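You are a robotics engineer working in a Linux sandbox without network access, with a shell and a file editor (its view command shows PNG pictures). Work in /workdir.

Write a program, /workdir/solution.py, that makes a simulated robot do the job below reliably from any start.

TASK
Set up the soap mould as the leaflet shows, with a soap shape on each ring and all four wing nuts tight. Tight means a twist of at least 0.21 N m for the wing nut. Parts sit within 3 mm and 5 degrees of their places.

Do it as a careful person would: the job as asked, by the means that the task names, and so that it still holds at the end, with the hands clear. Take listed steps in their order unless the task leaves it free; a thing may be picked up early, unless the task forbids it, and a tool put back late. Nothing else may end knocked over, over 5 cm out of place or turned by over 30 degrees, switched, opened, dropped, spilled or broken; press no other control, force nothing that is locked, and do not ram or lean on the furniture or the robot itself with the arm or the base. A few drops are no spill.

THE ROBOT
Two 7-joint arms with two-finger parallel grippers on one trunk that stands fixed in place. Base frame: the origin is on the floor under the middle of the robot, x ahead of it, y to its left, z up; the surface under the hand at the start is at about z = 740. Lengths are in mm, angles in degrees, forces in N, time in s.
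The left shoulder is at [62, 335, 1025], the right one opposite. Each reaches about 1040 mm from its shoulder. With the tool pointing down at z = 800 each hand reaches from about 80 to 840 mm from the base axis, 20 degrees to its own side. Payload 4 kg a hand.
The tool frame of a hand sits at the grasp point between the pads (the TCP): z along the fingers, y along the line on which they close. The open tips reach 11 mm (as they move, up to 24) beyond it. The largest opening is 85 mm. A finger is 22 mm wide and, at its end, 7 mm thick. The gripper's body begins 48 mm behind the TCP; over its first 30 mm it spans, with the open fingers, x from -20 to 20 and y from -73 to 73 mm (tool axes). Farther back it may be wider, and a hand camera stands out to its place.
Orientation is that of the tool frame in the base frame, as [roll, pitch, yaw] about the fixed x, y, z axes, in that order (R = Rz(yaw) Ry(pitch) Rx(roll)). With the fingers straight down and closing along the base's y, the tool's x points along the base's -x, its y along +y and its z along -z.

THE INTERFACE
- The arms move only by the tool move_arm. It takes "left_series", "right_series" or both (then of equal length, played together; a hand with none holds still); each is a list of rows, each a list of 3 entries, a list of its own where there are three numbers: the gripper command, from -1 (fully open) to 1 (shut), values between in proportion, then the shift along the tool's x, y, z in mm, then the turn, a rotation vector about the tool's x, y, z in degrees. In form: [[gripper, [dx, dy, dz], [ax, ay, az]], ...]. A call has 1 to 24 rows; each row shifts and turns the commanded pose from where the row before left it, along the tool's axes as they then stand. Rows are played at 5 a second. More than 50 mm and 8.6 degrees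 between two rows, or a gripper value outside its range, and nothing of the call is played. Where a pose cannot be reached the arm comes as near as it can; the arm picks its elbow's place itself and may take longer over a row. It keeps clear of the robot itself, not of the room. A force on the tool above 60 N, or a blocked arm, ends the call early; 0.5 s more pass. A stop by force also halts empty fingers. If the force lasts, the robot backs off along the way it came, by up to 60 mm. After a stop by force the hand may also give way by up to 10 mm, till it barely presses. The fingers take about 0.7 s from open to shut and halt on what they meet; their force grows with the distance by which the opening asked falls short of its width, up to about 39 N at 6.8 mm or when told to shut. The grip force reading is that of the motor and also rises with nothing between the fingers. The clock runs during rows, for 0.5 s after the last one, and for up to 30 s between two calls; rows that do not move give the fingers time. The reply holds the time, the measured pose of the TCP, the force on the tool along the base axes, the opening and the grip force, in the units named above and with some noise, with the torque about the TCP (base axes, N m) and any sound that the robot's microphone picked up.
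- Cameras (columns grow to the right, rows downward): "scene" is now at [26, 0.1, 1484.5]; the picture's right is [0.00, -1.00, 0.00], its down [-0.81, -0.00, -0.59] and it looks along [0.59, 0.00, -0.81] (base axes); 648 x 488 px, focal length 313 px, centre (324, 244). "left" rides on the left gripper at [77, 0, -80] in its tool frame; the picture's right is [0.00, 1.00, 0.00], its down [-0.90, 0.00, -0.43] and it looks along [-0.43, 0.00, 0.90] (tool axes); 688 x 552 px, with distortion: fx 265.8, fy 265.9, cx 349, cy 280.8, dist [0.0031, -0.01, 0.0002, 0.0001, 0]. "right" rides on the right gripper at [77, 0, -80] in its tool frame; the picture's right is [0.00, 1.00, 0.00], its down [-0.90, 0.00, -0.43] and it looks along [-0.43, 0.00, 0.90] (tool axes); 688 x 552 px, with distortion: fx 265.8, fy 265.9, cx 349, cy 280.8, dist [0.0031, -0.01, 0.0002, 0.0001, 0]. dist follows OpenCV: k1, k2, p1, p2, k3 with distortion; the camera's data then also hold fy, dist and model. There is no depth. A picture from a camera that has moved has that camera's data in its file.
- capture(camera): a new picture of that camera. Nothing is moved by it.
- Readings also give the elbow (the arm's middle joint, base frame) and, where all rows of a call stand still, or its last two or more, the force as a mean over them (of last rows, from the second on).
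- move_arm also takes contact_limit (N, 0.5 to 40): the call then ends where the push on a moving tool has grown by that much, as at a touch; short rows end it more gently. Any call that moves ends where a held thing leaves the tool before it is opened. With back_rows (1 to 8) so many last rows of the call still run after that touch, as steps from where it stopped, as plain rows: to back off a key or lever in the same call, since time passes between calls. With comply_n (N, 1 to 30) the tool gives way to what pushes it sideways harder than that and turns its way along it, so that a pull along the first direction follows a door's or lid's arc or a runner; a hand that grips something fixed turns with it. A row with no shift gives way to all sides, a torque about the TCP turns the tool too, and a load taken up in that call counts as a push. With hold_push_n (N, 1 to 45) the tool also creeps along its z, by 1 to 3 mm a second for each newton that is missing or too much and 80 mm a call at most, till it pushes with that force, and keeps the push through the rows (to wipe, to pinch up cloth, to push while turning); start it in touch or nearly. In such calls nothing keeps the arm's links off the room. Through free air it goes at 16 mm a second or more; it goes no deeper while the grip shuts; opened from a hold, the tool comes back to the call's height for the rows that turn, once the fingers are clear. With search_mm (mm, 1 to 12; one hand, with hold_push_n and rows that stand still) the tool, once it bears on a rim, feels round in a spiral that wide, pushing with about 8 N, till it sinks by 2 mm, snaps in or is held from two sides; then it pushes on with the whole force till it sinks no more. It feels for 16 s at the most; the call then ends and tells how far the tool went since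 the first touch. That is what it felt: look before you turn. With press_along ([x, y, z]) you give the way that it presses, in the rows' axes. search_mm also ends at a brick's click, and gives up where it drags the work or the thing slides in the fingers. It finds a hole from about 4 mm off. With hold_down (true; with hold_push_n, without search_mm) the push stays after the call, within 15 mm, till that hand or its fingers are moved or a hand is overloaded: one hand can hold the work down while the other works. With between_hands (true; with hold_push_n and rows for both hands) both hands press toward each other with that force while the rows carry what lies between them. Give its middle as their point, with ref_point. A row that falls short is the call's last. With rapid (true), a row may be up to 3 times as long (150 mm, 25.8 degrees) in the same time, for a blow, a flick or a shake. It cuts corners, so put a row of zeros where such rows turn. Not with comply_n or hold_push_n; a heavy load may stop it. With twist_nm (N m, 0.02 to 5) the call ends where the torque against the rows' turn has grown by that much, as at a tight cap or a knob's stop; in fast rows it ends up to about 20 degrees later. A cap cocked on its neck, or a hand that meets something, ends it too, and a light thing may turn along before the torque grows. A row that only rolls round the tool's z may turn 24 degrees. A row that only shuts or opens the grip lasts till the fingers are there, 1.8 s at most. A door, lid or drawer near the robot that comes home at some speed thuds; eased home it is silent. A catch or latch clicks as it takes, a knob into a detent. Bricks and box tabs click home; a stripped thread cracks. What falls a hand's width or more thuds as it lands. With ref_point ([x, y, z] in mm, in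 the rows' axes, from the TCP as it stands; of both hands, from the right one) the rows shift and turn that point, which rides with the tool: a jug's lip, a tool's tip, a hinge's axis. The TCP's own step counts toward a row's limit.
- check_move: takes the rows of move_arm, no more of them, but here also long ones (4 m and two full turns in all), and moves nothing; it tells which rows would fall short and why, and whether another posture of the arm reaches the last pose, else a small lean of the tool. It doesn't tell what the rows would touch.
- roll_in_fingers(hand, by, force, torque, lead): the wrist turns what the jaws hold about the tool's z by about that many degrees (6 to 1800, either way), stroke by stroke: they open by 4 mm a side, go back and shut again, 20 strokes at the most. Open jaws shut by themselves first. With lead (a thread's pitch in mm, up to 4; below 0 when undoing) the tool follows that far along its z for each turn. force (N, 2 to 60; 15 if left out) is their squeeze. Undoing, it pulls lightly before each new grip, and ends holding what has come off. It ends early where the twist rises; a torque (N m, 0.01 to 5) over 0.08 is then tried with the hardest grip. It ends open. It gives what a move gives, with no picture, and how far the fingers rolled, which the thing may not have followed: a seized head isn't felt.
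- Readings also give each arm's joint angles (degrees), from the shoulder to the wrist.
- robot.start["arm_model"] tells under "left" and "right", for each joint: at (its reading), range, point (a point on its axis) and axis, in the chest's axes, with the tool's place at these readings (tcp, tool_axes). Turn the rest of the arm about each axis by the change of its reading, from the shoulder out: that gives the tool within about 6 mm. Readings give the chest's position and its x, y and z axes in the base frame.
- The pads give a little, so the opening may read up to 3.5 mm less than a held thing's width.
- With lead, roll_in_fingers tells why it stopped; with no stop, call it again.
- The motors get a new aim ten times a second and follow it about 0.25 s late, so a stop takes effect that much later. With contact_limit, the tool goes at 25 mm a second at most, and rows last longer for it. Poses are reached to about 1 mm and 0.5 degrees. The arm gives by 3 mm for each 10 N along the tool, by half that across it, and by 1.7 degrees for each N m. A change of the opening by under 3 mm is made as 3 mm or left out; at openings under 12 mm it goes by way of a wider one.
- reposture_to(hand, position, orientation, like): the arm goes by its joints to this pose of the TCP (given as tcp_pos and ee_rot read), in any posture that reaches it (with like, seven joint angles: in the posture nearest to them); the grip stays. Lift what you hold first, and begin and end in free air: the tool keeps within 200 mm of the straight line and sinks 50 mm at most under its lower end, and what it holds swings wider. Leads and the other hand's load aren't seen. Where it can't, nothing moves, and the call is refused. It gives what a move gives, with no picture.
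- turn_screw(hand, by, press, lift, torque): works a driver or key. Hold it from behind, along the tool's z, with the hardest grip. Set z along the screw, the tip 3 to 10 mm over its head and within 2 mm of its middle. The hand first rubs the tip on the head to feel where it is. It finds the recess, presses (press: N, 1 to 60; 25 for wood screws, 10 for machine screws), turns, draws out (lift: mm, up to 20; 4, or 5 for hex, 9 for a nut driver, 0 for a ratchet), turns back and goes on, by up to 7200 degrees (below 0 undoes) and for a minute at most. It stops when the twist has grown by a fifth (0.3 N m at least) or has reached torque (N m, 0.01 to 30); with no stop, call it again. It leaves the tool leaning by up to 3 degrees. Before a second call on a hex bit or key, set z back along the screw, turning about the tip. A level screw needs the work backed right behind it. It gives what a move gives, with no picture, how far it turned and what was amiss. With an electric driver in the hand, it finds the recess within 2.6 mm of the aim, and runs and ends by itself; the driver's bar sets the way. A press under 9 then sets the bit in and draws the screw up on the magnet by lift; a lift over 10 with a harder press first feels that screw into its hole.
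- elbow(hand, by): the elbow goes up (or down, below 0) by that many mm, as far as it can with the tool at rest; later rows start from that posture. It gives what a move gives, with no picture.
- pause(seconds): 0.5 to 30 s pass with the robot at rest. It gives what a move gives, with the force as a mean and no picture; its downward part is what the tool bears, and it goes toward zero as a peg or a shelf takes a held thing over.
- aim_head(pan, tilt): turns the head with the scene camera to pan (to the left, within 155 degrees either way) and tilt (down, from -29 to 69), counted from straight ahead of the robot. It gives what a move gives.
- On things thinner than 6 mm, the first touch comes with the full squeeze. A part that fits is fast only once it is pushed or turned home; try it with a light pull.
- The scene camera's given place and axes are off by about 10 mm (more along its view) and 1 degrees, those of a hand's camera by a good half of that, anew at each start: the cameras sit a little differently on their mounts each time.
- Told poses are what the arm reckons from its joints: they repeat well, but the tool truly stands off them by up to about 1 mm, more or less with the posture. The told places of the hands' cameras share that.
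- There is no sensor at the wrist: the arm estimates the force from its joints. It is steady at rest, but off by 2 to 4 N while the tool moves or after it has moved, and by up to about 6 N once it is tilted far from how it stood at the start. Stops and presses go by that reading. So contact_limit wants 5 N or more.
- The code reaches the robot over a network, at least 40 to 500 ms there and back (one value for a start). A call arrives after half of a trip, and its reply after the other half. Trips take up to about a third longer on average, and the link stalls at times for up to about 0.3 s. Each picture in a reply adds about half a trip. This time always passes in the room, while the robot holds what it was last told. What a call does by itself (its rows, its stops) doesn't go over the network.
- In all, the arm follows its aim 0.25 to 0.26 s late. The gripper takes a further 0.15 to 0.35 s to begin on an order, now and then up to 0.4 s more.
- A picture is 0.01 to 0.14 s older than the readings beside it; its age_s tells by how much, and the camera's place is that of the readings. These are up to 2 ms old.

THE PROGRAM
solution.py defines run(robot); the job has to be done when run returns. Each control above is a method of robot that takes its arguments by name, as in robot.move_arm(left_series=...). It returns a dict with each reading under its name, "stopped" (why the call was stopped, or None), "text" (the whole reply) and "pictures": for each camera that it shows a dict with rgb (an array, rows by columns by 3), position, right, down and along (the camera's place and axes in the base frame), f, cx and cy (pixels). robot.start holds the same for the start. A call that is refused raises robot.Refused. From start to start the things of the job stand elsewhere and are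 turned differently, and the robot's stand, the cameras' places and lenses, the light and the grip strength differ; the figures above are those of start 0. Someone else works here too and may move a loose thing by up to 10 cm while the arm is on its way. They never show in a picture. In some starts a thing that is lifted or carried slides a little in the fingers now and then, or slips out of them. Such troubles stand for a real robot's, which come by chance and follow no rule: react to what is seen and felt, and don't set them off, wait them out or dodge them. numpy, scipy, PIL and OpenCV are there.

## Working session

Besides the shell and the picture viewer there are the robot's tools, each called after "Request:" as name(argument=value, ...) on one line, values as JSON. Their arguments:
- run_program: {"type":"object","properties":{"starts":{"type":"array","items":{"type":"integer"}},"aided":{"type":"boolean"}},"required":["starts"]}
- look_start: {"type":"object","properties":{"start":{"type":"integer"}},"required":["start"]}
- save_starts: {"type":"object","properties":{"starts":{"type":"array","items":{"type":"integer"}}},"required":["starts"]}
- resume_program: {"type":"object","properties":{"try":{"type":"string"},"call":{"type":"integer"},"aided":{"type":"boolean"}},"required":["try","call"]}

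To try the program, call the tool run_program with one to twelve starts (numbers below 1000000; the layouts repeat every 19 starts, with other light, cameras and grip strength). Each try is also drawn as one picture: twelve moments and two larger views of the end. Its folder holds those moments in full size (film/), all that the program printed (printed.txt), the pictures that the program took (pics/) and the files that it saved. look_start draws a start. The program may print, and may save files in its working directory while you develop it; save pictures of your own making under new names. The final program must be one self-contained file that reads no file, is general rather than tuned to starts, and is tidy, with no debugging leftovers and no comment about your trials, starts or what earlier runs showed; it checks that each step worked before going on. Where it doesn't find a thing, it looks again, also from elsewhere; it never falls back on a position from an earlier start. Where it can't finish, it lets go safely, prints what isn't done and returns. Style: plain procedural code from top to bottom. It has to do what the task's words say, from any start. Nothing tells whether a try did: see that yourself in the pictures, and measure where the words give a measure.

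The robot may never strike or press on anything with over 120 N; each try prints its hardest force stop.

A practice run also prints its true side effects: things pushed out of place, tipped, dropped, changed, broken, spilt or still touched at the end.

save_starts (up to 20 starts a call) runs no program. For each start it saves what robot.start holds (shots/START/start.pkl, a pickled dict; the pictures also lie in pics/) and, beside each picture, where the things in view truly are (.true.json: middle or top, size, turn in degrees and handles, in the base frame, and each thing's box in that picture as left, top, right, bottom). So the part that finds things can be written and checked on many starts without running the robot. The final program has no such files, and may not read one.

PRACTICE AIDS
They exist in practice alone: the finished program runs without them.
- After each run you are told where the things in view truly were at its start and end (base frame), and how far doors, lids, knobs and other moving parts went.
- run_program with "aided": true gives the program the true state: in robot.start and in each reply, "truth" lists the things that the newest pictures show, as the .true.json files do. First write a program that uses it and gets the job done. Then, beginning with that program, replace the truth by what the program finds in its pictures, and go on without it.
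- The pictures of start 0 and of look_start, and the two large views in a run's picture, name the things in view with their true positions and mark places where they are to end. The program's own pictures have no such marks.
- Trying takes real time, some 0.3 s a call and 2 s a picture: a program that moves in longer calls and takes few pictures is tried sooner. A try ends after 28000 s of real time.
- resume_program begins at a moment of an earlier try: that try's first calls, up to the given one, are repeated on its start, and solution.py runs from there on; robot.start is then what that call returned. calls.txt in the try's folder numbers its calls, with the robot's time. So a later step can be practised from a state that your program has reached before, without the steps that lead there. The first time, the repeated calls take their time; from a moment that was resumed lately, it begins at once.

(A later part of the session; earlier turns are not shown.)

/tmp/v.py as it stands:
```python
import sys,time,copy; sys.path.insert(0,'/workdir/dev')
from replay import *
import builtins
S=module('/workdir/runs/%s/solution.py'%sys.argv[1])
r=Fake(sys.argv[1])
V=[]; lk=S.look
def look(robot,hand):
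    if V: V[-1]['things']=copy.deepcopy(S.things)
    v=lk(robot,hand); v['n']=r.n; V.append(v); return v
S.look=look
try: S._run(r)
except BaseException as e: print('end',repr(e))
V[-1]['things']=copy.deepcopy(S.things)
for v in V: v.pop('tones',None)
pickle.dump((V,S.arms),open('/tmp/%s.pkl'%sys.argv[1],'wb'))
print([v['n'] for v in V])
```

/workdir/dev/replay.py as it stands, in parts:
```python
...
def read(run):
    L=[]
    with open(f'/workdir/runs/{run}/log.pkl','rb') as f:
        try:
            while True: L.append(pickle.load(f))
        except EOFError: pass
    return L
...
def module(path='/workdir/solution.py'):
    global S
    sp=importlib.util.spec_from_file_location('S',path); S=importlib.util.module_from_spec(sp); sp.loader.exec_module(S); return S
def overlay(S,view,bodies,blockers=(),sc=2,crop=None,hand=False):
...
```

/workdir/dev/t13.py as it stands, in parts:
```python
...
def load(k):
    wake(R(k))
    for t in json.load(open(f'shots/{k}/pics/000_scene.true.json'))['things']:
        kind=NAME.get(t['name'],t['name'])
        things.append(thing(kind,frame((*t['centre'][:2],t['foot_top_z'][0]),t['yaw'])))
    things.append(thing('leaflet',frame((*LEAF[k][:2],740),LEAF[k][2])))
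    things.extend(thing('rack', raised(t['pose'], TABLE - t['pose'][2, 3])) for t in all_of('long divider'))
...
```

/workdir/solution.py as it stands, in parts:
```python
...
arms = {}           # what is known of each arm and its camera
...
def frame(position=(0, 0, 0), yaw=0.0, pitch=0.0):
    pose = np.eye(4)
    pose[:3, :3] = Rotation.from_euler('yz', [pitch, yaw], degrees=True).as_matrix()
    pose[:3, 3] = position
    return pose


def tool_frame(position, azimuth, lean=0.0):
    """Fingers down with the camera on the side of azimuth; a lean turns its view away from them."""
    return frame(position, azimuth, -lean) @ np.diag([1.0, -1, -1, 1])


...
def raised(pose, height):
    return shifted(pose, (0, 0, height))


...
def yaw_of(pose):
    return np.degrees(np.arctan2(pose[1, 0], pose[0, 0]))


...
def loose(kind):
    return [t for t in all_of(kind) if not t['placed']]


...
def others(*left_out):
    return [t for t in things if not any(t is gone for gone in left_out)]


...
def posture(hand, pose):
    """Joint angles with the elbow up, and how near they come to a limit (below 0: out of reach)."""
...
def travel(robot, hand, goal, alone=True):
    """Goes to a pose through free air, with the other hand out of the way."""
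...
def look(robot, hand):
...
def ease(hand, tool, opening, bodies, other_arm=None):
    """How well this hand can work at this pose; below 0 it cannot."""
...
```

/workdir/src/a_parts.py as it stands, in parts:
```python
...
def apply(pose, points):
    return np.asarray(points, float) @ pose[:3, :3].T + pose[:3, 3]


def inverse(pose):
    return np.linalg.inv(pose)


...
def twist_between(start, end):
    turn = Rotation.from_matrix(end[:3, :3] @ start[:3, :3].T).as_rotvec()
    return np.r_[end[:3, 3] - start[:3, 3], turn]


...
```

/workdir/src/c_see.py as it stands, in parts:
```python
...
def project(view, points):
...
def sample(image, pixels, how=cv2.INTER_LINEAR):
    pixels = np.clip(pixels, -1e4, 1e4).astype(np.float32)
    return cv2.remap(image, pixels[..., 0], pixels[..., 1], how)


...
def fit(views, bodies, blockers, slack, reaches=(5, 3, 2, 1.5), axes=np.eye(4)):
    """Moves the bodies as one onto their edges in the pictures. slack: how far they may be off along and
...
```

```bash
cd /workdir; ls runs/014_start13 runs/014_start13/film; tail -5 runs/014_start13/calls.txt; tail -30 runs/014_start13/printed.txt; ls shots | head -30; cat dev/t13.py; python3 - <<'E'
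import json,glob
for f in sorted(glob.glob('/workdir/shots/13/pics/*.true.json'))[:3]:
    print(f); print(open(f).read()[:3000])
E
```

```text
runs/014_start13:
calls.txt
film
film.png
log.pkl
pics
printed.txt
solution.py

runs/014_start13/film:
00_0s.png
01_30s.png
02_67s.png
03_110s.png
04_158s.png
05_201s.png
06_282s.png
07_348s.png
08_482s.png
09_596s.png
10_778s.png
11_855s.png
514 850.6 s move_arm
515 852.5 s move_arm
516 854.1 s move_arm
517 855.1 s pause
518 855.2 s capture
clamp bar left 131
      hover clamp bar 0.76 err [-0.7  0.7  0. ] -0.1 tilt 0.0/0
      near clamp bar 0.88 err [-0.7  0.3  0. ] -0.1 tilt 0.0/0
      width 31.9 32.0
      side view 0.88 [-0.4  0.1 -1. ]
      held 0.86 mould 0.76 slid [-0.6 -0.1  3.9] [-0.   0.8  0. ] off [  0.   -1.2 -15.2] [ 0.7  0.1 -0.1]
             clamp bar 0.86 err [-0.4  0.7  0.1] 0.2 tilt 0.5/0
      side view 0.88 [-0.   0.4 -0.6]
      held 0.75 mould 0.77 slid [ 0. -0.  0.] [-0.  0.  0.] off [-0.1 -0.8 -0.7] [0.2 0.2 0.5]
             clamp bar 0.75 err [-0.6  0.2 -0.1] -0.3 tilt 0.2/0
      line up 4 [-0.13 -0.31 -0.18] -0.01
      lowered to 22.8 [0.9 0.4 0.6] [-0.08  0.21 -0.02]
      wiggle 1.5 [ 0.   0.  -7.8] False [1.  0.7 0.1] [-0.05  0.25  0.04]
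      lowered to 0.2 [0.5 0.8 3.7] [-0.25  0.18  0.17]
   placed 0.82 mould 0.80 clamp bar [-0.26 -0.31] -0.06
       clamp bar 0.82 err [-0.7  0.1  0.3] 0.1 tilt 0.2/0
clamp bar left 131
      hover clamp bar 0.94 err [-0.5  0.2  0. ] -0.1 tilt 0.0/0
      near clamp bar 0.97 err [-0.8  0.1  0. ] -0.1 tilt 0.0/0
      width 31.9 32.0
      held 0.84 mould 0.81 slid [-0.6 -0.1 -0.3] [ 0.   0.1 -0. ] off [ -1.9   1.2 -21.4] [ 0.2  0.  -0.1]
             clamp bar 0.84 err [-0.1 -0.1  0. ] 0.2 tilt 0.1/0
      held 0.85 mould 0.79 slid [-0. -0. -0.] [-0.  0.  0.] off [-0.9 -0.4 -0.1] [ 0.1  0.  -0.1]
             clamp bar 0.85 err [-0.2 -0.4 -0. ] 0.2 tilt 0.1/0
      line up 2 [ 0.11 -0.19 -0.1 ] -0.06
      lowered to 22.1 [ 1.7  0.2 -0.2] [0.12 0.15 0.  ]
      wiggle 1.5 [ 0.   0.2 -6.4] False [ 0.5 -0.5  0.6] [ 0.28 -0.08 -0.03]
      lowered to -0.6 [-0.1  0.4  5.1] [0.32 0.04 0.08]
   placed 0.71 mould 0.79 clamp bar [0.25 0.85] -0.13
       clamp bar 0.71 err [-0.6  0.8  0.5] 0.1 tilt 0.2/0
0
1
10
100
101
102
103
104
105
106
107
108
109
11
110
111
112
113
114
115
116
117
118
119
12
13
14
15
16
17
import sys,pickle,time,json; sys.path.insert(0,'dev')
from main import *
class R:
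    def __init__(s,k): s.start=pickle.load(open(f'shots/{k}/start.pkl','rb'))
    def reposture_to(s,**kw): return s.start
NAME={'mould base':'base','soap heart':'heart','soap star':'star','soap flower':'flower'}
LEAF={0:(754,26,1.4),1:(804,118,3),2:(682,-32,-.7),3:(652,-18,12.9),4:(782,170,-2.6),5:(576,104,-3),6:(694,102,2.3),7:(684,42,10.4),8:(700,-90,3.9),9:(716,-176,2.3),10:(677,-82,-6.7),11:(742,-120,6.7),12:(724,26,5.1),13:(748,21,6.6),14:(636,178,-1.6),15:(682,98,-7.4),16:(788,190,-9),17:(730,-126,-6.7),18:(812,-164,2.8)}
def load(k):
    wake(R(k))
    for t in json.load(open(f'shots/{k}/pics/000_scene.true.json'))['things']:
        kind=NAME.get(t['name'],t['name'])
        things.append(thing(kind,frame((*t['centre'][:2],t['foot_top_z'][0]),t['yaw'])))
    things.append(thing('leaflet',frame((*LEAF[k][:2],740),LEAF[k][2])))
    things.extend(thing('rack', raised(t['pose'], TABLE - t['pose'][2, 3])) for t in all_of('long divider'))
if __name__=='__main__':
  jobs=[('long wall',frame((0,y,FLOOR),a)) for y,a in ((-90,0),(90,180))]+[('end wall',frame((x,0,FLOOR),a)) for x,a in ((97,90),(-97,-90))]+[('long divider',frame((0,0,LINER)))]+[('cross divider',frame((x,0,LINER),90)) for x in (31,-31)]
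  jobs+=[(k,frame((s*x,s*41,LINER),90+90*s)) for k,x in (('flower',-62),('star',0),('heart',62)) for s in (1,-1)]+[('clamp bar',frame((x,0,RIM),90)) for x in (112,-112)]
  for k in map(int,sys.argv[1:]):
    load(k); base=all_of('base')[0]['pose']; out=[]; t0=time.time()
    for kind,place in jobs:
        o=[(choose_grip(b,base@place),b) for b in loose(kind)]
        o=[x for x in o if x[0]]
        if not o: out.append(kind+':NONE'); continue
        g,b=max(o,key=lambda x:x[0]['score'])
        lean=np.degrees(np.arccos(min(1,-g["hold"][2,2])))*np.sign(g['hold'][2,0])
        out.append('%s%s%d/%d'%(kind[:2],g['hand'][0].upper(),g['score'],lean))
        b['pose']=g['goal']; b['placed']=True
    studs=[[int(max(posture(h,tool_frame(apply(base,(x,y,110)),a))[1] for a in (0,90))) for h in HANDS] for x,y in STUDS]
    print(k,' '.join(out),studs,round(time.time()-t0))
/workdir/shots/13/pics/000_left.true.json
{"time_s": 0.0, "things": [{"name": "mould base", "centre": [494.0, -76.0, 781.0], "size": [264.0, 212.0, 83.0], "yaw": -170.0, "tilt": 0, "foot_top_z": [740.0, 823.0], "box": [116, 127, 332, 335]}, {"name": "long divider", "centre": [438.0, -351.0, 768.0], "size": [190.0, 4.0, 40.0], "yaw": -95.0, "tilt": 0, "foot_top_z": [748.0, 788.0], "box": [-36, 192, 120, 215]}, {"name": "long wall", "centre": [362.0, 365.0, 760.0], "size": [254.0, 20.0, 40.0], "yaw": 85.0, "tilt": 0, "foot_top_z": [740.0, 780.0], "box": [466, 124, 676, 167]}, {"name": "end wall", "centre": [472.0, -353.0, 768.0], "size": [168.0, 12.0, 40.0], "yaw": -95.0, "tilt": 0, "foot_top_z": [748.0, 788.0], "box": [-21, 213, 120, 240]}, {"name": "cross divider", "centre": [375.0, -345.0, 768.0], "size": [168.0, 4.0, 40.0], "yaw": -95.0, "tilt": 0, "foot_top_z": [748.0, 788.0], "box": [-35, 142, 100, 164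]}, {"name": "clamp bar", "centre": [512.0, 259.0, 746.0], "size": [202.0, 32.0, 12.0], "yaw": -84.0, "tilt": 0, "foot_top_z": [740.0, 752.0], "box": [397, 234, 531, 267]}, {"name": "long wall", "centre": [452.0, 289.0, 760.0], "size": [254.0, 20.0, 40.0], "yaw": 89.0, "tilt": 0, "foot_top_z": [740.0, 780.0], "box": [404, 201, 594, 228]}, {"name": "end wall", "centre": [651.0, -322.0, 760.0], "size": [168.0, 12.0, 40.0], "yaw": 89.0, "tilt": 0, "foot_top_z": [740.0, 780.0], "box": [60, 315, 174, 337]}, {"name": "cross divider", "centre": [406.0, -348.0, 768.0], "size": [168.0, 4.0, 40.0], "yaw": -95.0, "tilt": 0, "foot_top_z": [748.0, 788.0], "box": [-37, 168, 106, 190]}, {"name": "clamp bar", "centre": [575.0, 219.0, 746.0], "size": [202.0, 32.0, 12.0], "yaw": -93.0, "tilt": 0, "foot_top_z": [740.0, 752.0], "box": [371, 272, 494, 299]}, {"name": "soap heart", "centre": [745.0, -350.0, 752.0], "size": [34.0, 31.0, 24.0], "yaw": -171.0, "tilt": 0, "foot_top_z": [740.0, 764.0], "box": [111, 352, 137, 374]}, {"name": "soap star", "centre": [608.0, -476.0, 752.0], "size": [33.0, 31.0, 24.0], "yaw": 101.0, "tilt": 0, "foot_top_z": [740.0, 764.0], "box": [12, 290, 45, 313]}, {"name": "soap flower", "centre": [607.0, -268.0, 752.0], "size": [30.0, 33.0, 24.0], "yaw": 30.0, "tilt": 0, "foot_top_z": [740.0, 764.0], "box": [130, 290, 159, 314]}, {"name": "soap flower", "centre": [581.0, -368.0, 752.0], "size": [30.0, 33.0, 24.0], "yaw": -19.0, "tilt": 0, "foot_top_z": [740.0, 764.0], "box": [64, 276, 97, 300]}, {"name": "soap star", "centre": [733.0, -408.0, 752.0], "size": [33.0, 31.0, 24.0], "yaw": 39.0, "tilt": 0, "foot_top_z": [740.0, 764.0], "box": [79, 347, 107, 369]}, {"name": "soap heart", "centre": [717.0, -254.0, 752.0], "size": [34.0, 31.0, 24.0], "yaw": -89.0, "tilt":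 0, "foot_top_z": [740.0, 764.0], "box": [159, 341, 184, 363]}]}
/workdir/shots/13/pics/000_right.true.json
{"time_s": 0.0, "things": [{"name": "mould base", "centre": [494.0, -76.0, 781.0], "size": [264.0, 212.0, 83.0], "yaw": -170.0, "tilt": 0, "foot_top_z": [740.0, 823.0], "box": [467, 31, 737, 315]}, {"name": "long divider", "centre": [438.0, -351.0, 768.0], "size": [190.0, 4.0, 40.0], "yaw": -95.0, "tilt": 0, "foot_top_z": [748.0, 788.0], "box": [230, 125, 426, 149]}, {"name": "long wall", "centre": [362.0, 365.0, 760.0], "size": [254.0, 20.0, 40.0], "yaw": 85.0, "tilt": 0, "foot_top_z": [740.0, 780.0]}, {"name": "end wall", "centre": [472.0, -353.0, 768.0], "size": [168.0, 12.0, 40.0], "yaw": -95.0, "tilt": 0, "foot_top_z": [748.0, 788.0], "box": [245, 160, 409, 187]}, {"name": "cross divider", "centre": [375.0, -345.0, 768.0], "size": [168.0, 4.0, 40.0], "yaw": -95.0, "tilt": 0, "foot_top_z": [748.0, 788.0], "box": [236, 42, 427, 79]}, {"name": "clamp bar", "centre": [512.0, 259.0, 746.0], "size": [202.0, 32.0, 12.0], "yaw": -84.0, "tilt": 0, "foot_top_z": [740.0, 752.0], "box": [709, 202, 737, 231]}, {"name": "long wall", "centre": [452.0, 289.0, 760.0], "size": [254.0, 20.0, 40.0], "yaw": 89.0, "tilt": 0, "foot_top_z": [740.0, 780.0]}, {"name": "end wall", "centre": [651.0, -322.0, 760.0], "size": [168.0, 12.0, 40.0], "yaw": 89.0, "tilt": 0, "foot_top_z": [740.0, 780.0], "box": [293, 298, 419, 321]}, {"name": "cross divider", "centre": [406.0, -348.0, 768.0], "size": [168.0, 4.0, 40.0], "yaw": -95.0, "tilt": 0, "foot_top_z": [748.0, 788.0], "box": [240, 87, 421, 115]}, {"name": "clamp bar", "centre": [575.0, 219.0, 746.0], "size": [202.0, 32.0, 12.0], "yaw": -93.0, "tilt": 0, "foot_top_z": [740.0, 752.0], "box": [665, 238, 737, 267]}, {"name": "soap heart", "centre":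 [745.0, -350.0, 752.0], "size": [34.0, 31.0, 24.0], "yaw": -171.0, "tilt": 0, "foot_top_z": [740.0, 764.0], "box": [326, 345, 347, 372]}, {"name": "soap star", "centre": [608.0, -476.0, 752.0], "size": [33.0, 31.0, 24.0], "yaw": 101.0, "tilt": 0, "foot_top_z": [740.0, 764.0], "box": [227, 266, 256, 294]}, {"name": "soap flower", "centre": [607.0, -268.0, 752.0], "size": [30.0, 33.0, 24.0], "yaw": 30.0, "tilt": 0, "foot_top_z": [740.0, 764.0], "box": [383, 264, 409, 293]}, {"name": "soap flower", "centre": [581.0, -368.0, 752.0], "size": [30.0, 33.0, 24.0], "yaw": -19.0, "tilt": 0, "foot_top_z": [740.0, 764.0], "box": [308, 246, 334, 276]}, {"name": "soap star", "centre": [733.0, -408.0, 752.0], "size": [33.0, 31.0, 24.0], "yaw": 39.0, "tilt": 0, "foot_top_z": [740.0, 764.0], "box": [287, 339, 309, 366]}, {"name": "soap heart", "centre": [717.0, -254.0, 752.0], "size": [34.0, 31.0, 24.0], "yaw": -89.0, "tilt": 0, "foot_top_z": [740.0, 764.0], "box": [387, 330, 411, 355]}]}
/workdir/shots/13/pics/000_scene.true.json
{"time_s": 0.0, "things": [{"name": "mould base", "centre": [494.0, -76.0, 781.0], "size": [264.0, 212.0, 83.0], "yaw": -170.0, "tilt": 0, "foot_top_z": [740.0, 823.0], "box": [317, 149, 393, 232]}, {"name": "long divider", "centre": [438.0, -351.0, 768.0], "size": [190.0, 4.0, 40.0], "yaw": -95.0, "tilt": 0, "foot_top_z": [748.0, 788.0], "box": [407, 199, 471, 211]}, {"name": "long wall", "centre": [362.0, 365.0, 760.0], "size": [254.0, 20.0, 40.0], "yaw": 85.0, "tilt": 0, "foot_top_z": [740.0, 780.0], "box": [178, 216, 259, 233]}, {"name": "end wall", "centre": [472.0, -353.0, 768.0], "size": [168.0, 12.0, 40.0], "yaw": -95.0, "tilt": 0, "foot_top_z": [748.0, 788.0], "box": [410, 189, 467, 203]}, {"name": "cross divider", "centre": [375.0, -345.0, 768.0], "size":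 [168.0, 4.0, 40.0], "yaw": -95.0, "tilt": 0, "foot_top_z": [748.0, 788.0], "box": [411, 217, 470, 228]}, {"name": "clamp bar", "centre": [512.0, 259.0, 746.0], "size": [202.0, 32.0, 12.0], "yaw": -84.0, "tilt": 0, "foot_top_z": [740.0, 752.0], "box": [229, 182, 287, 195]}, {"name": "long wall", "centre": [452.0, 289.0, 760.0], "size": [254.0, 20.0, 40.0], "yaw": 89.0, "tilt": 0, "foot_top_z": [740.0, 780.0], "box": [206, 194, 284, 208]}, {"name": "end wall", "centre": [651.0, -322.0, 760.0], "size": [168.0, 12.0, 40.0], "yaw": 89.0, "tilt": 0, "foot_top_z": [740.0, 780.0], "box": [396, 150, 446, 161]}, {"name": "cross divider", "centre": [406.0, -348.0, 768.0], "size": [168.0, 4.0, 40.0], "yaw": -95.0, "tilt": 0, "foot_top_z": [748.0, 788.0], "box": [410, 208, 469, 219]}, {"name": "clamp bar", "centre": [575.0, 219.0, 746.0], "size": [202.0, 32.0, 12.0], "yaw": -93.0, "tilt": 0, "foot_top_z": [740.0, 752.0], "box": [243, 169, 299, 180]}, {"name": "soap heart", "centre": [745.0, -350.0, 752.0], "size": [34.0, 31.0, 24.0], "yaw": -171.0, "tilt": 0, "foot_top_z": [740.0, 764.0], "box": [419, 132, 430, 143]}, {"name": "soap star", "centre": [608.0, -476.0, 752.0], "size": [33.0, 31.0, 24.0], "yaw": 101.0, "tilt": 0, "foot_top_z": [740.0, 764.0], "box": [459, 161, 471, 172]}, {"name": "soap flower", "centre": [607.0, -268.0, 752.0], "size": [30.0, 33.0, 24.0], "yaw": 30.0, "tilt": 0, "foot_top_z": [740.0, 764.0], "box": [401, 161, 411, 173]}, {"name": "soap flower", "centre": [581.0, -368.0, 752.0], "size": [30.0, 33.0, 24.0], "yaw": -19.0, "tilt": 0, "foot_top_z": [740.0, 764.0], "box": [429, 167, 441, 179]}, {"name": "soap star", "centre": [733.0, -408.0, 752.0], "size": [33.0, 31.0, 24.0], "yaw": 39.0, "tilt": 0, "foot_top_z": [740.0, 764.0], "box": [435, 135, 446, 145]},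 {"name": "soap heart", "centre": [717.0, -254.0, 752.0], "size": [34.0, 31.0, 24.0], "yaw": -89.0, "tilt": 0, "foot_top_z": [740.0, 764.0], "box": [394, 138, 404, 149]}]}
```

View /workdir/start0/pics/000_scene.png

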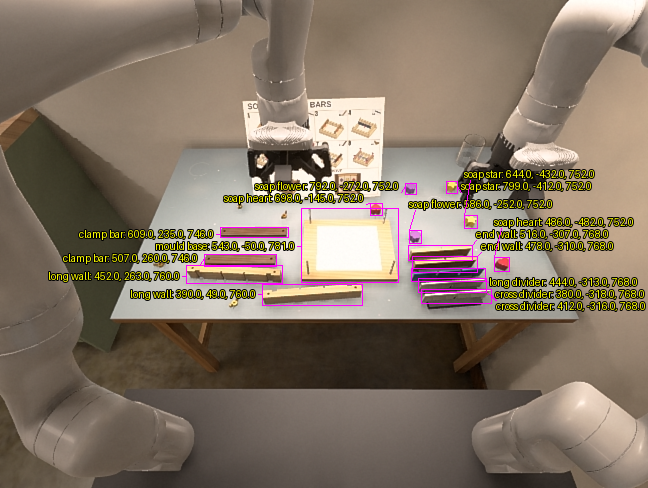

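```bash
cd /workdir; grep -h "wing nut" runs/014_start*/printed.txt; diff <(sed '/^# ======== dev harness/,$d' runs/014_start13/solution.py) <(cat src/[a-z]_*.py) | head; cat > dev/exp1.py <<'E'

_old_run=run
def run(robot):
    _old_run(robot)
    nuts=loose('wing nut')
    hand='left'
    body=min(nuts,key=lambda t:np.linalg.norm(t['pose'][:2,3]-(500,350)))
    print([ (t['pose'][:3,3].round(), round(yaw_of(t['pose']))) for t in nuts])
    print('chosen',body['pose'][:3,3])
    views=[]
    for turn,lean,up,back in ((90,0,35,0),(0,0,35,0),(90,-25,35,0),(0,-25,35,0),(45,-25,35,0),(90,-40,40,0),(0,-40,40,0)):
        best=None
        for flip in (0,180):
            tool=body['pose']@frame(yaw=turn+flip)@tool_frame((0,0,up+10),0,lean)
            e=ease(hand,tool,85,others(body))
            if best is None or e>best[0]: best=(e,tool)
        print(turn,lean,best[0])
        if best[0]>0:
            travel(robot,hand,best[1])
            v=look(robot,hand); views.append(v)
    import pickle; pickle.dump((views,body,arms),open('nutviews.pkl','wb'))
E
cat src/[a-z]_*.py dev/exp1.py dev/harness.py > solution.py; echo "REPLAY='/workdir/runs/014_start13/log.pkl'; NCALL=518" >> solution.py
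```

```text
      found 0.76 wing nut 0.69 (array([610.8, 263.8, 749. ]), np.float64(26.8))
      found 0.73 wing nut 0.75 (array([330. ,  56.9, 749. ]), np.float64(49.4))
      found 0.72 wing nut 0.65 (array([766. , 170.3, 749. ]), np.float64(45.2))
      found 0.66 wing nut 0.47 (array([804.1, 366.6, 749. ]), np.float64(82.6))
      found 0.82 wing nut 0.66 (array([605.4, 357.5, 749. ]), np.float64(131.2))
      found 0.77 wing nut 0.62 (array([646.9, 306.5, 749. ]), np.float64(71.9))
      found 0.75 wing nut 0.61 (array([631.7, 246. , 749. ]), np.float64(32.9))
      found 0.61 wing nut 0.72 (array([475.7, 121.2, 749. ]), np.float64(88.5))
      found 0.79 wing nut 0.53 (array([583.4, 599.3, 749. ]), np.float64(158.3))
      found 0.78 wing nut 0.55 (array([649.9, 423.3, 749. ]), np.float64(-3.7))
      found 0.78 wing nut 0.66 (array([610.5, 381.3, 749. ]), np.float64(118.0))
      found 0.76 wing nut 0.60 (array([513.2, 479.5, 749. ]), np.float64(102.0))
1250,1251d1249
< 
< 
```

Request:
resume_program(try="014_start13", call=518, aided=true)

```text
start 13: the program crashed; ended at 943 s after 24 calls; force stops 0; side effects: none; picture: runs/015_start13/film.png
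truly, at the start (base frame, mm): mould base middle [494.0, -76.0, 781.0], turned -170.0 degrees; long divider middle [438.0, -351.0, 768.0], turned -95.0 degrees; long wall middle [362.0, 365.0, 760.0], turned 85.0 degrees; end wall middle [472.0, -353.0, 768.0], turned -95.0 degrees; cross divider middle [375.0, -345.0, 768.0], turned -95.0 degrees; clamp bar middle [512.0, 259.0, 746.0], turned -84.0 degrees; long wall middle [452.0, 289.0, 760.0], turned 89.0 degrees; end wall middle [651.0, -322.0, 760.0], turned 89.0 degrees; cross divider middle [406.0, -348.0, 768.0], turned -95.0 degrees; clamp bar middle [575.0, 219.0, 746.0], turned -93.0 degrees; soap heart middle [745.0, -350.0, 752.0], turned -171.0 degrees; soap star middle [608.0, -476.0, 752.0], turned 101.0 degrees; soap flower middle [607.0, -268.0, 752.0], turned 30.0 degrees; soap flower middle [581.0, -368.0, 752.0], turned -19.0 degrees; soap star middle [733.0, -408.0, 752.0], turned 39.0 degrees; soap heart middle [717.0, -254.0, 752.0], turned -89.0 degrees
truly, at the end (base frame, mm): mould base middle [494.0, -76.0, 781.0], turned -170.0 degrees; long divider middle [494.0, -77.0, 778.0], turned -170.0 degrees; long wall middle [478.0, 13.0, 778.0], turned -170.0 degrees; end wall middle [399.0, -93.0, 778.0], turned -80.0 degrees; cross divider middle [464.0, -82.0, 778.0], turned -80.0 degrees; clamp bar middle [384.0, -96.0, 804.0], turned -80.0 degrees; long wall middle [510.0, -165.0, 778.0], turned 10.0 degrees; end wall middle [590.0, -60.0, 778.0], turned 100.0 degrees; cross divider middle [525.0, -71.0, 778.0], turned -80.0 degrees; clamp bar middle [605.0, -57.0, 804.0], turned 100.0 degrees; soap heart middle [549.0, -25.0, 770.0], turned -170.0 degrees; soap star middle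 [487.0, -36.0, 770.0], turned -99.0 degrees; soap flower middle [425.0, -48.0, 770.0], turned -110.0 degrees; soap flower middle [563.0, -106.0, 770.0], turned -50.0 degrees; soap star middle [503.0, -115.0, 770.0], turned 10.0 degrees; soap heart middle [441.0, -128.0, 770.0], turned 9.0 degrees
0.88 [-0.4  0.1 -1. ]
      held 0.86 mould 0.76 slid [-0.6 -0.1  3.9] [-0.   0.8  0. ] off [  0.   -1.2 -15.2] [ 0.7  0.1 -0.1]
             clamp bar 0.86 err [-0.4  0.7  0.1] 0.2 tilt 0.5/0
      side view 0.88 [-0.   0.4 -0.6]
      held 0.75 mould 0.77 slid [ 0. -0.  0.] [-0.  0.  0.] off [-0.1 -0.8 -0.7] [0.2 0.2 0.5]
             clamp bar 0.75 err [-0.6  0.2 -0.1] -0.3 tilt 0.2/0
      line up 4 [-0.13 -0.31 -0.18] -0.01
      lowered to 22.8 [0.9 0.4 0.6] [-0.08  0.21 -0.02]
      wiggle 1.5 [ 0.   0.  -7.8] False [1.  0.7 0.1] [-0.05  0.25  0.04]
      lowered to 0.2 [0.5 0.8 3.7] [-0.25  0.18  0.17]
   placed 0.82 mould 0.80 clamp bar [-0.26 -0.31] -0.06
       clamp bar 0.82 err [-0.7  0.1  0.3] 0.1 tilt 0.2/0
clamp bar left 131
      hover clamp bar 0.94 err [-0.5  0.2  0. ] -0.1 tilt 0.0/0
      near clamp bar 0.97 err [-0.8  0.1  0. ] -0.1 tilt 0.0/0
      width 31.9 32.0
      held 0.84 mould 0.81 slid [-0.6 -0.1 -0.3] [ 0.   0.1 -0. ] off [ -1.9   1.2 -21.4] [ 0.2  0.  -0.1]
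             clamp bar 0.84 err [-0.1 -0.1  0. ] 0.2 tilt 0.1/0
      held 0.85 mould 0.79 slid [-0. -0. -0.] [-0.  0.  0.] off [-0.9 -0.4 -0.1] [ 0.1  0.  -0.1]
             clamp bar 0.85 err [-0.2 -0.4 -0. ] 0.2 tilt 0.1/0
      line up 2 [ 0.11 -0.19 -0.1 ] -0.06
      lowered to 22.1 [ 1.7  0.2 -0.2] [0.12 0.15 0.  ]
      wiggle 1.5 [ 0.   0.2 -6.4] False [ 0.5 -0.5  0.6] [ 0.28 -0.08 -0.03]
      lowered to -0.6 [-0.1  0.4  5.1] [0.32 0.04 0.08]
==== live after call 518
   placed 0.71 mould 0.79 clamp bar [0.25 0.85] -0.13
       clamp bar 0.71 err [-0.6  0.8  0.5] 0.1 tilt 0.2/0
[(array([605., 358., 740.]), 131), (array([647., 307., 740.]), 72), (array([632., 246., 740.]), 33), (array([476., 121., 740.]), 88)]
chosen [605.40627715 357.5215056  740.        ]
90 0 51.0
0 0 51.0
90 -25 51.0
0 -25 51.0
45 -25 51.0
90 -40 51.0
Traceback (most recent call last):
  File "solution.py", line 1311, in run
    _run(_Rec(robot,REPLAY,NCALL))
    ~~~~^^^^^^^^^^^^^^^^^^^^^^^^^^
  File "solution.py", line 1268, in run
    travel(robot,hand,best[1])
    ~~~~~~^^^^^^^^^^^^^^^^^^^^
  File "solution.py", line 403, in travel
    raise Trouble('the %s hand cannot get to %s' % (hand, goal[:3, 3].round()))
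<run_path>.Trouble: the left hand cannot get to [605. 358. 790.]
```

```bash
cd /workdir; ls runs/015_start13/pics; python3 - <<'E'
import sys; sys.path.insert(0,'dev')
from replay import *
L=read('015_start13')
for m,k,r in L[-4:]:
    print(m, r['left_tcp_pos'], r['left_ee_rot'], r['left_joint angles'], [l for l in r['text'].split('\n') if not l.startswith(('left_','right_'))])
ims=[r['pictures']['left']['rgb'] for m,k,r in L[519:] if m=='capture']
c=[cv2.resize(i[190:370,260:440,::-1],None,fx=3,fy=3,interpolation=cv2.INTER_CUBIC) for i in ims]
while len(c)<6: c.append(c[0]*0)
cv2.imwrite('/tmp/o.png',np.vstack([np.hstack(c[:3]),np.hstack(c[3:6])]))
E
```

```text
568_left.json
568_left.png
573_left.json
573_left.png
577_left.json
577_left.png
581_left.json
581_left.png
585_left.json
585_left.png
588_left.json
588_left.png
move_arm [605.2, 356.8, 890.6] [179.5, 32.2, 16.3] [-8.4, 69.7, -11.8, 24.5, 2.9, 117.5, -14.6] ['t: 938.7', 'left hand out of reach, approached as far as the arm can: row 2 (row 2: joint 6 at its end (1 is at the shoulder); short by 1.0 mm and 5.0 degrees)', "left joints allow a turn about the tool's z of: [190.0, -160.0]", 'chest position: [-0.0, 0.0, 1024.7]', 'chest axes: [[1.0, 0.0, 0.0], [0.0, 1.0, 0.0], [0.0, 0.0, 1.0]]', 'head pan, tilt: [0.0, 48.1]']
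move_arm [613.0, 359.5, 823.3] [179.6, 32.3, 16.3] [-8.4, 74.9, -11.1, 25.0, 3.2, 111.9, -13.6] ['t: 939.9', "left joints allow a turn about the tool's z of: [200.0, -170.0]", 'chest position: [-0.0, 0.0, 1024.7]', 'chest axes: [[1.0, 0.0, 0.0], [0.0, 1.0, 0.0], [0.0, 0.0, 1.0]]', 'head pan, tilt: [0.0, 48.1]']
move_arm [613.0, 359.9, 891.8] [179.2, 30.7, 16.2] [-9.8, 70.6, -20.2, 22.7, 10.1, 117.5, -16.4] ['t: 941.5', 'left hand out of reach, approached as far as the arm can: row 4 (row 4: joint 6 at its end (1 is at the shoulder); short by 1.0 mm and 8.0 degrees)', "left joints allow a turn about the tool's z of: [190.0, -170.0]", 'chest position: [-0.0, 0.0, 1024.7]', 'chest axes: [[1.0, 0.0, 0.0], [0.0, 1.0, 0.0], [0.0, 0.0, 1.0]]', 'head pan, tilt: [0.0, 48.1]']
move_arm [628.2, 362.7, 792.6] [179.2, 30.8, 16.2] [-9.1, 79.9, -18.6, 19.1, 10.5, 111.8, -14.4] ['t: 943.0', "left joints allow a turn about the tool's z of: [190.0, -160.0]", 'chest position: [-0.0, 0.0, 1024.7]', 'chest axes: [[1.0, 0.0, 0.0], [0.0, 1.0, 0.0], [0.0, 0.0, 1.0]]', 'head pan, tilt: [0.0, 48.1]']
```

View /tmp/o.png

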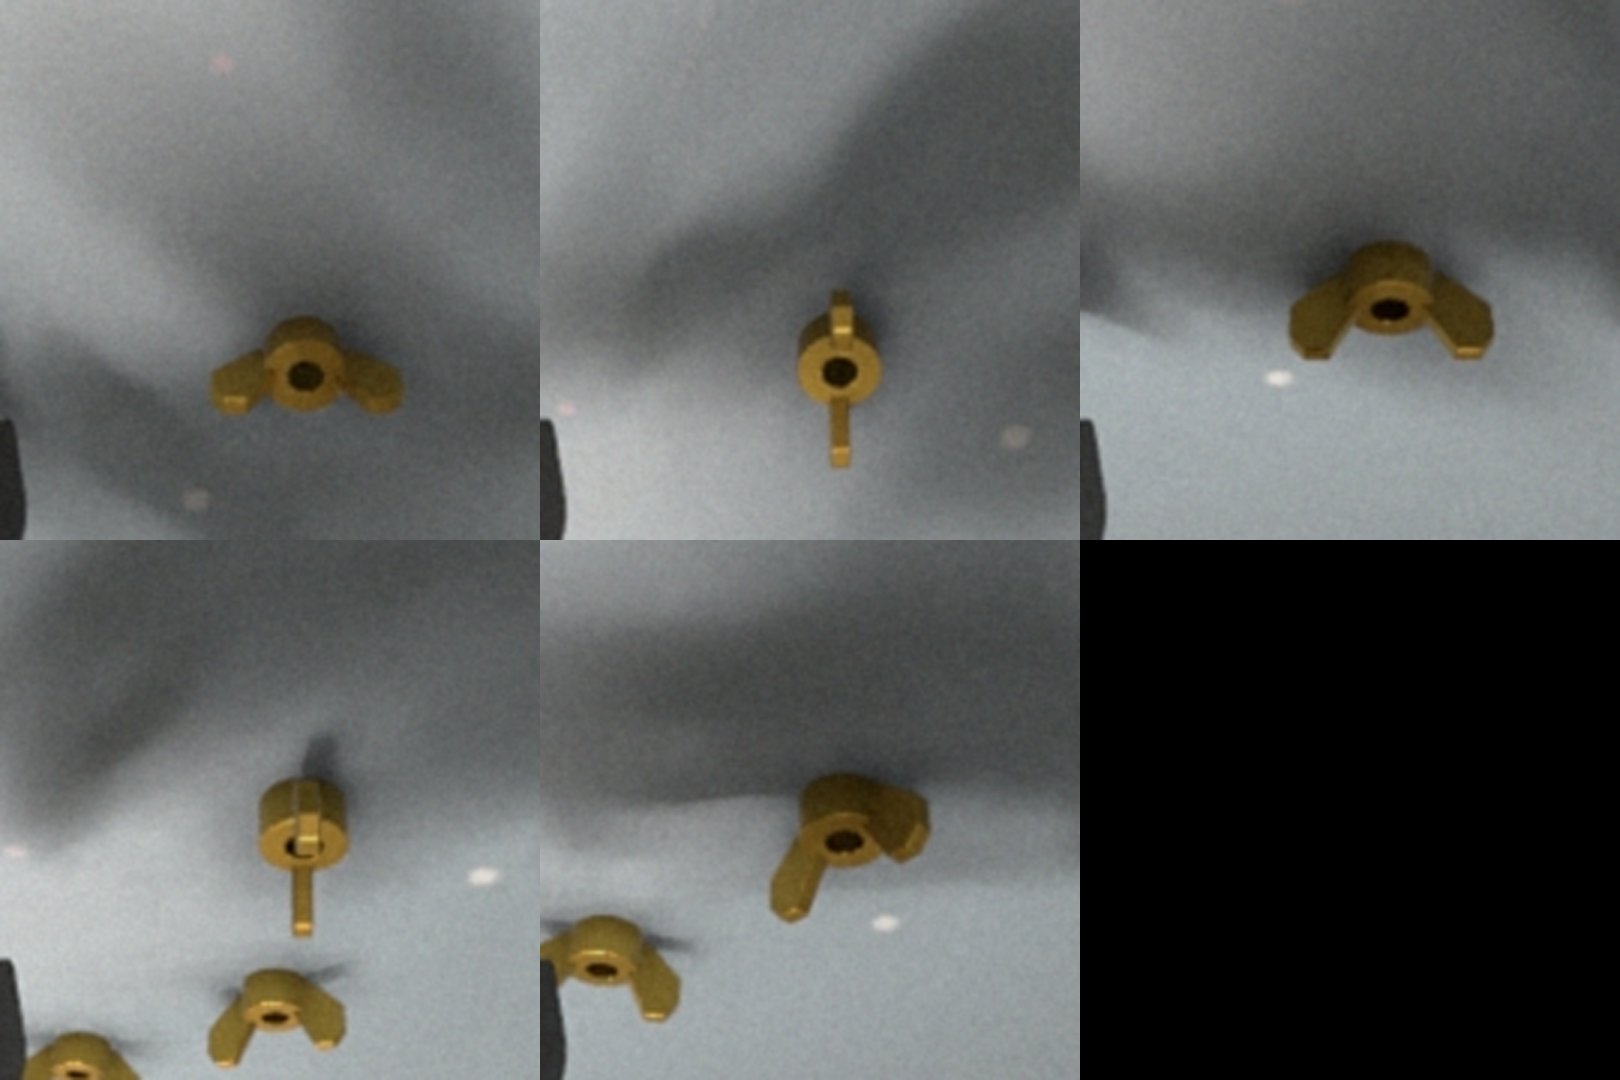

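```bash
cd /workdir; cp solution.py /tmp/sol015.py; python3 /tmp/v.py 015_start13 > /tmp/v.out 2>&1; tail -2 /tmp/v.out | cut -c1-300; cat > /tmp/n1.py <<'E'
import sys; sys.path.insert(0,'/workdir/dev')
from replay import *
S=module('/tmp/sol015.py')
V,A=pickle.load(open('/tmp/015_start13.pkl','rb')); S.arms.update(A)
print(A['left']['model']['range'])
body=[t for t in V[-1]['things'] if t['kind']=='wing nut' and abs(t['pose'][1,3]-357.5)<3][0]
for flip in (0,180):
    tool=body['pose']@S.frame(yaw=90+flip)@S.tool_frame((0,0,50),0,-40)
    print(S.posture('left',tool), S.posture('left',S.raised(tool,120)))
E
python3 /tmp/n1.py; sed -n 1,60p dev/dims2.py
```

```text
end Trouble('the left hand cannot get to [605. 358. 790.]')
[7, 10, 13, 16, 19, 22, 25, 30, 33, 36, 39, 42, 45, 48, 52, 56, 59, 68, 70, 73, 75, 83, 88, 91, 100, 102, 105, 107, 119, 124, 127, 136, 138, 141, 143, 153, 158, 161, 170, 172, 175, 177, 187, 192, 195, 203, 205, 208, 210, 224, 228, 231, 240, 242, 245, 247, 261, 266, 269, 278, 280, 283, 285, 296, 302,
[[-175.0, 175.0], [-126.0, 126.0], [-175.0, 175.0], [2.0, 145.0], [-175.0, 175.0], [-117.0, 117.0], [-175.0, 175.0]]
(array([ -2.37,  48.62, -24.62, 113.51, 100.83,  49.19,  36.99]), np.float64(31.453952492617066)) (array([ -2.82,  32.52, -24.62, 110.  ,  78.19,  46.59,  61.73]), np.float64(34.98940277780133))
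(array([-10.39,  77.6 ,  11.88,  28.78, -28.84, 110.67, -25.59]), np.float64(6.258529165256011)) (array([-11.04,  71.32,  11.88,  20.92, -30.95, 123.62, -31.6 ]), np.float64(-6.622688241383845))
import sys; sys.path.insert(0,'dev')
from cam0 import *
from scipy.optimize import least_squares
from scipy.ndimage import map_coordinates
import glob
GAM=float(sys.argv[1])
D0=dict(T=15,bl=132,bw=106,ll=91,lw=80,lz=0.0,sx=112,sy=90,sr=3,
 wl=127,ww=10,hx=112,hr=3.4,g1=90.5,g2=103.5,n1=28.6,n2=33.4,gd=5,nd=5,wh=40,
 cl=101,cw=16,cx=90,cr=3.6,ch=12, el=84,ew=6,en=2.4,ed=5,dl=95,dw=2,d1=28.6,d2=33.4,dd=20,xl=84,xw=2,xn=2.4,xd=20)
def loop(P,z): return [[(*P[i],z),(*P[(i+1)%len(P)],z)] for i in range(len(P))]
def rect(a,b): return [(-a,-b),(a,-b),(a,b),(-a,b)]
def prism(P,z0,z1): return loop(P,z1)+loop(P,z0)+[[(*p,z0),(*p,z1)] for p in P]
def circ(x,y,r,z,n=16): 
    r=r*(1+ (np.pi/n)**2/3)
    return loop([(x+r*np.cos(a),y+r*np.sin(a)) for a in np.arange(n)*2*np.pi/n],z)
def model(kind,d,eye):
    g=type('o',(),d)
    if kind=='base':
        S=prism(rect(g.bl,g.bw),0,g.T)+loop(rect(g.ll,g.lw),g.T+g.lz)
        for a in(-1,1):
            for b in(-1,1):
                c=np.array([a*g.sx,b*g.sy]);v=c-eye[:2];v=np.array([-v[1],v[0]])/np.linalg.norm(v)*g.sr
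                S+=[[(*(c+s*v),g.T+4),(*(c+s*v),78)] for s in(-1,1)]
        return np.array(S),[(-g.bl,-g.bw,0,g.bl,g.bw,g.T-.3)]
    if kind=='long':
        P=[(-g.wl,-g.ww),(g.wl,-g.ww),(g.wl,g.ww)];B=[(-g.wl,-g.ww,0,g.wl,g.ww-5,g.wh)];last=g.wl
        for a,b,dd in[(g.g2,g.g1,g.gd),(g.n2,g.n1,g.nd),(-g.n1,-g.n2,g.nd),(-g.g1,-g.g2,g.gd)]:
            P+=[(a,g.ww),(a,g.ww-dd),(b,g.ww-dd),(b,g.ww)];B.append((a,0,0,last,g.ww,g.wh));last=b
        P.append((-g.wl,g.ww));B.append((-g.wl,0,0,last,g.ww,g.wh))
        return np.array(prism(P,0,g.wh)+circ(g.hx,0,g.hr,g.wh)+circ(-g.hx,0,g.hr,g.wh)),B
    if kind=='clamp':
        return np.array(prism(rect(g.cl,g.cw),0,g.ch)+circ(g.cx,0,g.cr,g.ch)+circ(-g.cx,0,g.cr,g.ch)),[(-g.cl,-g.cw,0,g.cl,g.cw,g.ch)]
    if kind=='end':
        P=[(-g.el,-g.ew),(g.el,-g.ew),(g.el,g.ew),(g.en,g.ew),(g.en,g.ew-g.ed),(-g.en,g.ew-g.ed),(-g.en,g.ew),(-g.el,g.ew)]
        return np.array(prism(P,0,40)),[(-g.el,-g.ew,0,-g.en,g.ew,40),(g.en,-g.ew,0,g.el,g.ew,40),(-g.el,-g.ew,0,g.el,g.ew-g.ed,40)]
    if kind=='div':
        P=[(-g.dl,0),(g.dl,0),(g.dl,40),(g.d2,40),(g.d2,40-g.dd),(g.d1,40-g.dd),(g.d1,40),(-g.d1,40),(-g.d1,40-g.dd),(-g.d2,40-g.dd),(-g.d2,40),(-g.dl,40)]
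        return np.array(prism(P,-g.dw,g.dw))[:,:,[0,2,1]],[(-g.dl,-g.dw,0,g.dl,g.dw,40-g.dd),(-g.dl,-g.dw,0,-g.d2,g.dw,40),(g.d2,-g.dw,0,g.dl,g.dw,40),(-g.d1,-g.dw,0,g.d1,g.dw,40)]
    if kind=='cross':
        P=[(-g.xl,0),(-g.xn,0),(-g.xn,g.xd),(g.xn,g.xd),(g.xn,0),(g.xl,0),(g.xl,40),(-g.xl,40)]
        return np.array(prism(P,-g.xw,g.xw))[:,:,[0,2,1]],[(-g.xl,-g.xw,0,g.xl,g.xw,40)]
def TT(b):
    T=np.eye(4);T[:3,:3]=Rot.from_euler('z',b[3],degrees=True).as_matrix();T[:3,3]=b[:3];return T
def hidden(X,eye,bodies,d):
    h=np.zeros(len(X),bool)
    for k,b in bodies:
        T=TT(b);e=(eye-T[:3,3])@T[:3,:3];Y=(X-T[:3,3])@T[:3,:3]
        for B in model(k,d,e)[1]:
            B=np.array(B,float);lo=B[:3]+.15;hi=B[3:]-.15
            v=Y-e;v[np.abs(v)<1e-9]=1e-9
            t0=(lo-e)/v;t1=(hi-e)/v
            a=np.minimum(t0,t1).max(1);c=np.maximum(t0,t1).min(1)
            h|=(a<c)&(a<1)&(c>0)
    return h
def gmask(rgb):
    m=(cv2.GaussianBlur(rgb,(0,0),1).max(2)<62).astype(np.uint8);m[:300]=0
    n,l=cv2.connectedComponents(m);m=np.isin(l,np.unique(l[-1][l[-1]>0])).astype(np.uint8)
    return cv2.dilate(m,np.ones((15,15),np.uint8))>0
def measure(cam,X,Tn,R):
    uv=project(cam,X);t=project(cam,X+Tn*.5)-uv;t/=np.linalg.norm(t,axis=1)[:,None]+1e-9;n=np.c_[-t[:,1],t[:,0]]
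```

```bash
cd /workdir; cat > /tmp/n2.py <<'E'
import sys; sys.path.insert(0,'/workdir/dev')
from replay import *
S=module('/tmp/sol015.py')
V,A=pickle.load(open('/tmp/015_start13.pkl','rb')); S.arms.update(A)
body=[t for t in V[-1]['things'] if t['kind']=='wing nut' and abs(t['pose'][1,3]-357.5)<3][0]
V=V[-5:]
print(S.fit(V,[body],[],S.ON_TABLE))
# rectify the wing plane
ims=[]
for v in V:
    b=dict(body); S.fit([v],[b],[],(1,1,0,0,0,3))
    eye=S.apply(S.inverse(b['pose']),v['pose'][:3,3]); print(eye, S.twist_between(body['pose'],b['pose']))
    xs=np.arange(-22,22,0.05); zs=np.arange(24,-8,-0.05)
    X,Z=np.meshgrid(xs,zs)
    P=np.dstack([X,np.full(X.shape,1.5*np.sign(eye[1])),Z])
    im=S.sample(v['rgb'],S.project(v,S.apply(b['pose'],P)),cv2.INTER_CUBIC)
    im=np.clip(im*1.5,0,255).astype(np.uint8)[...,::-1].copy()
    for g in range(-20,21,2):
        cv2.line(im,(int((g+22)*20),0),(int((g+22)*20),640),(255,255,255) if g%10==0 else (160,160,160),1)
    for g in range(-8,24,2):
        cv2.line(im,(0,int((24-g)*20)),(880,int((24-g)*20)),(255,255,255) if g%10==0 else (160,160,160),1)
    ims.append(im)
ov=[overlay(S,v,[body],sc=10,crop=(305,255,393,319)) for v in (V[2],)]
cv2.imwrite('/tmp/o.png',np.vstack([np.hstack([ims[0],ims[2]]),np.hstack([ims[4],ov[0]])]))
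E
python3 /tmp/n2.py
```

```text
0.37719656590626444
[-12.25  76.58 128.24] [ 0.23  0.53  0.    0.    0.   -0.05]
[ 77.33   6.01 128.72] [-0.06 -0.03  0.    0.   -0.    0.01]
[ -5.26 106.95  88.07] [ 0.51  0.9   0.   -0.   -0.    0.03]
[105.68   7.82  87.89] [-0.   -0.15 -0.   -0.   -0.    0.  ]
[67.42 81.7  88.66] [ 0.7   0.11  0.   -0.    0.   -0.03]
```

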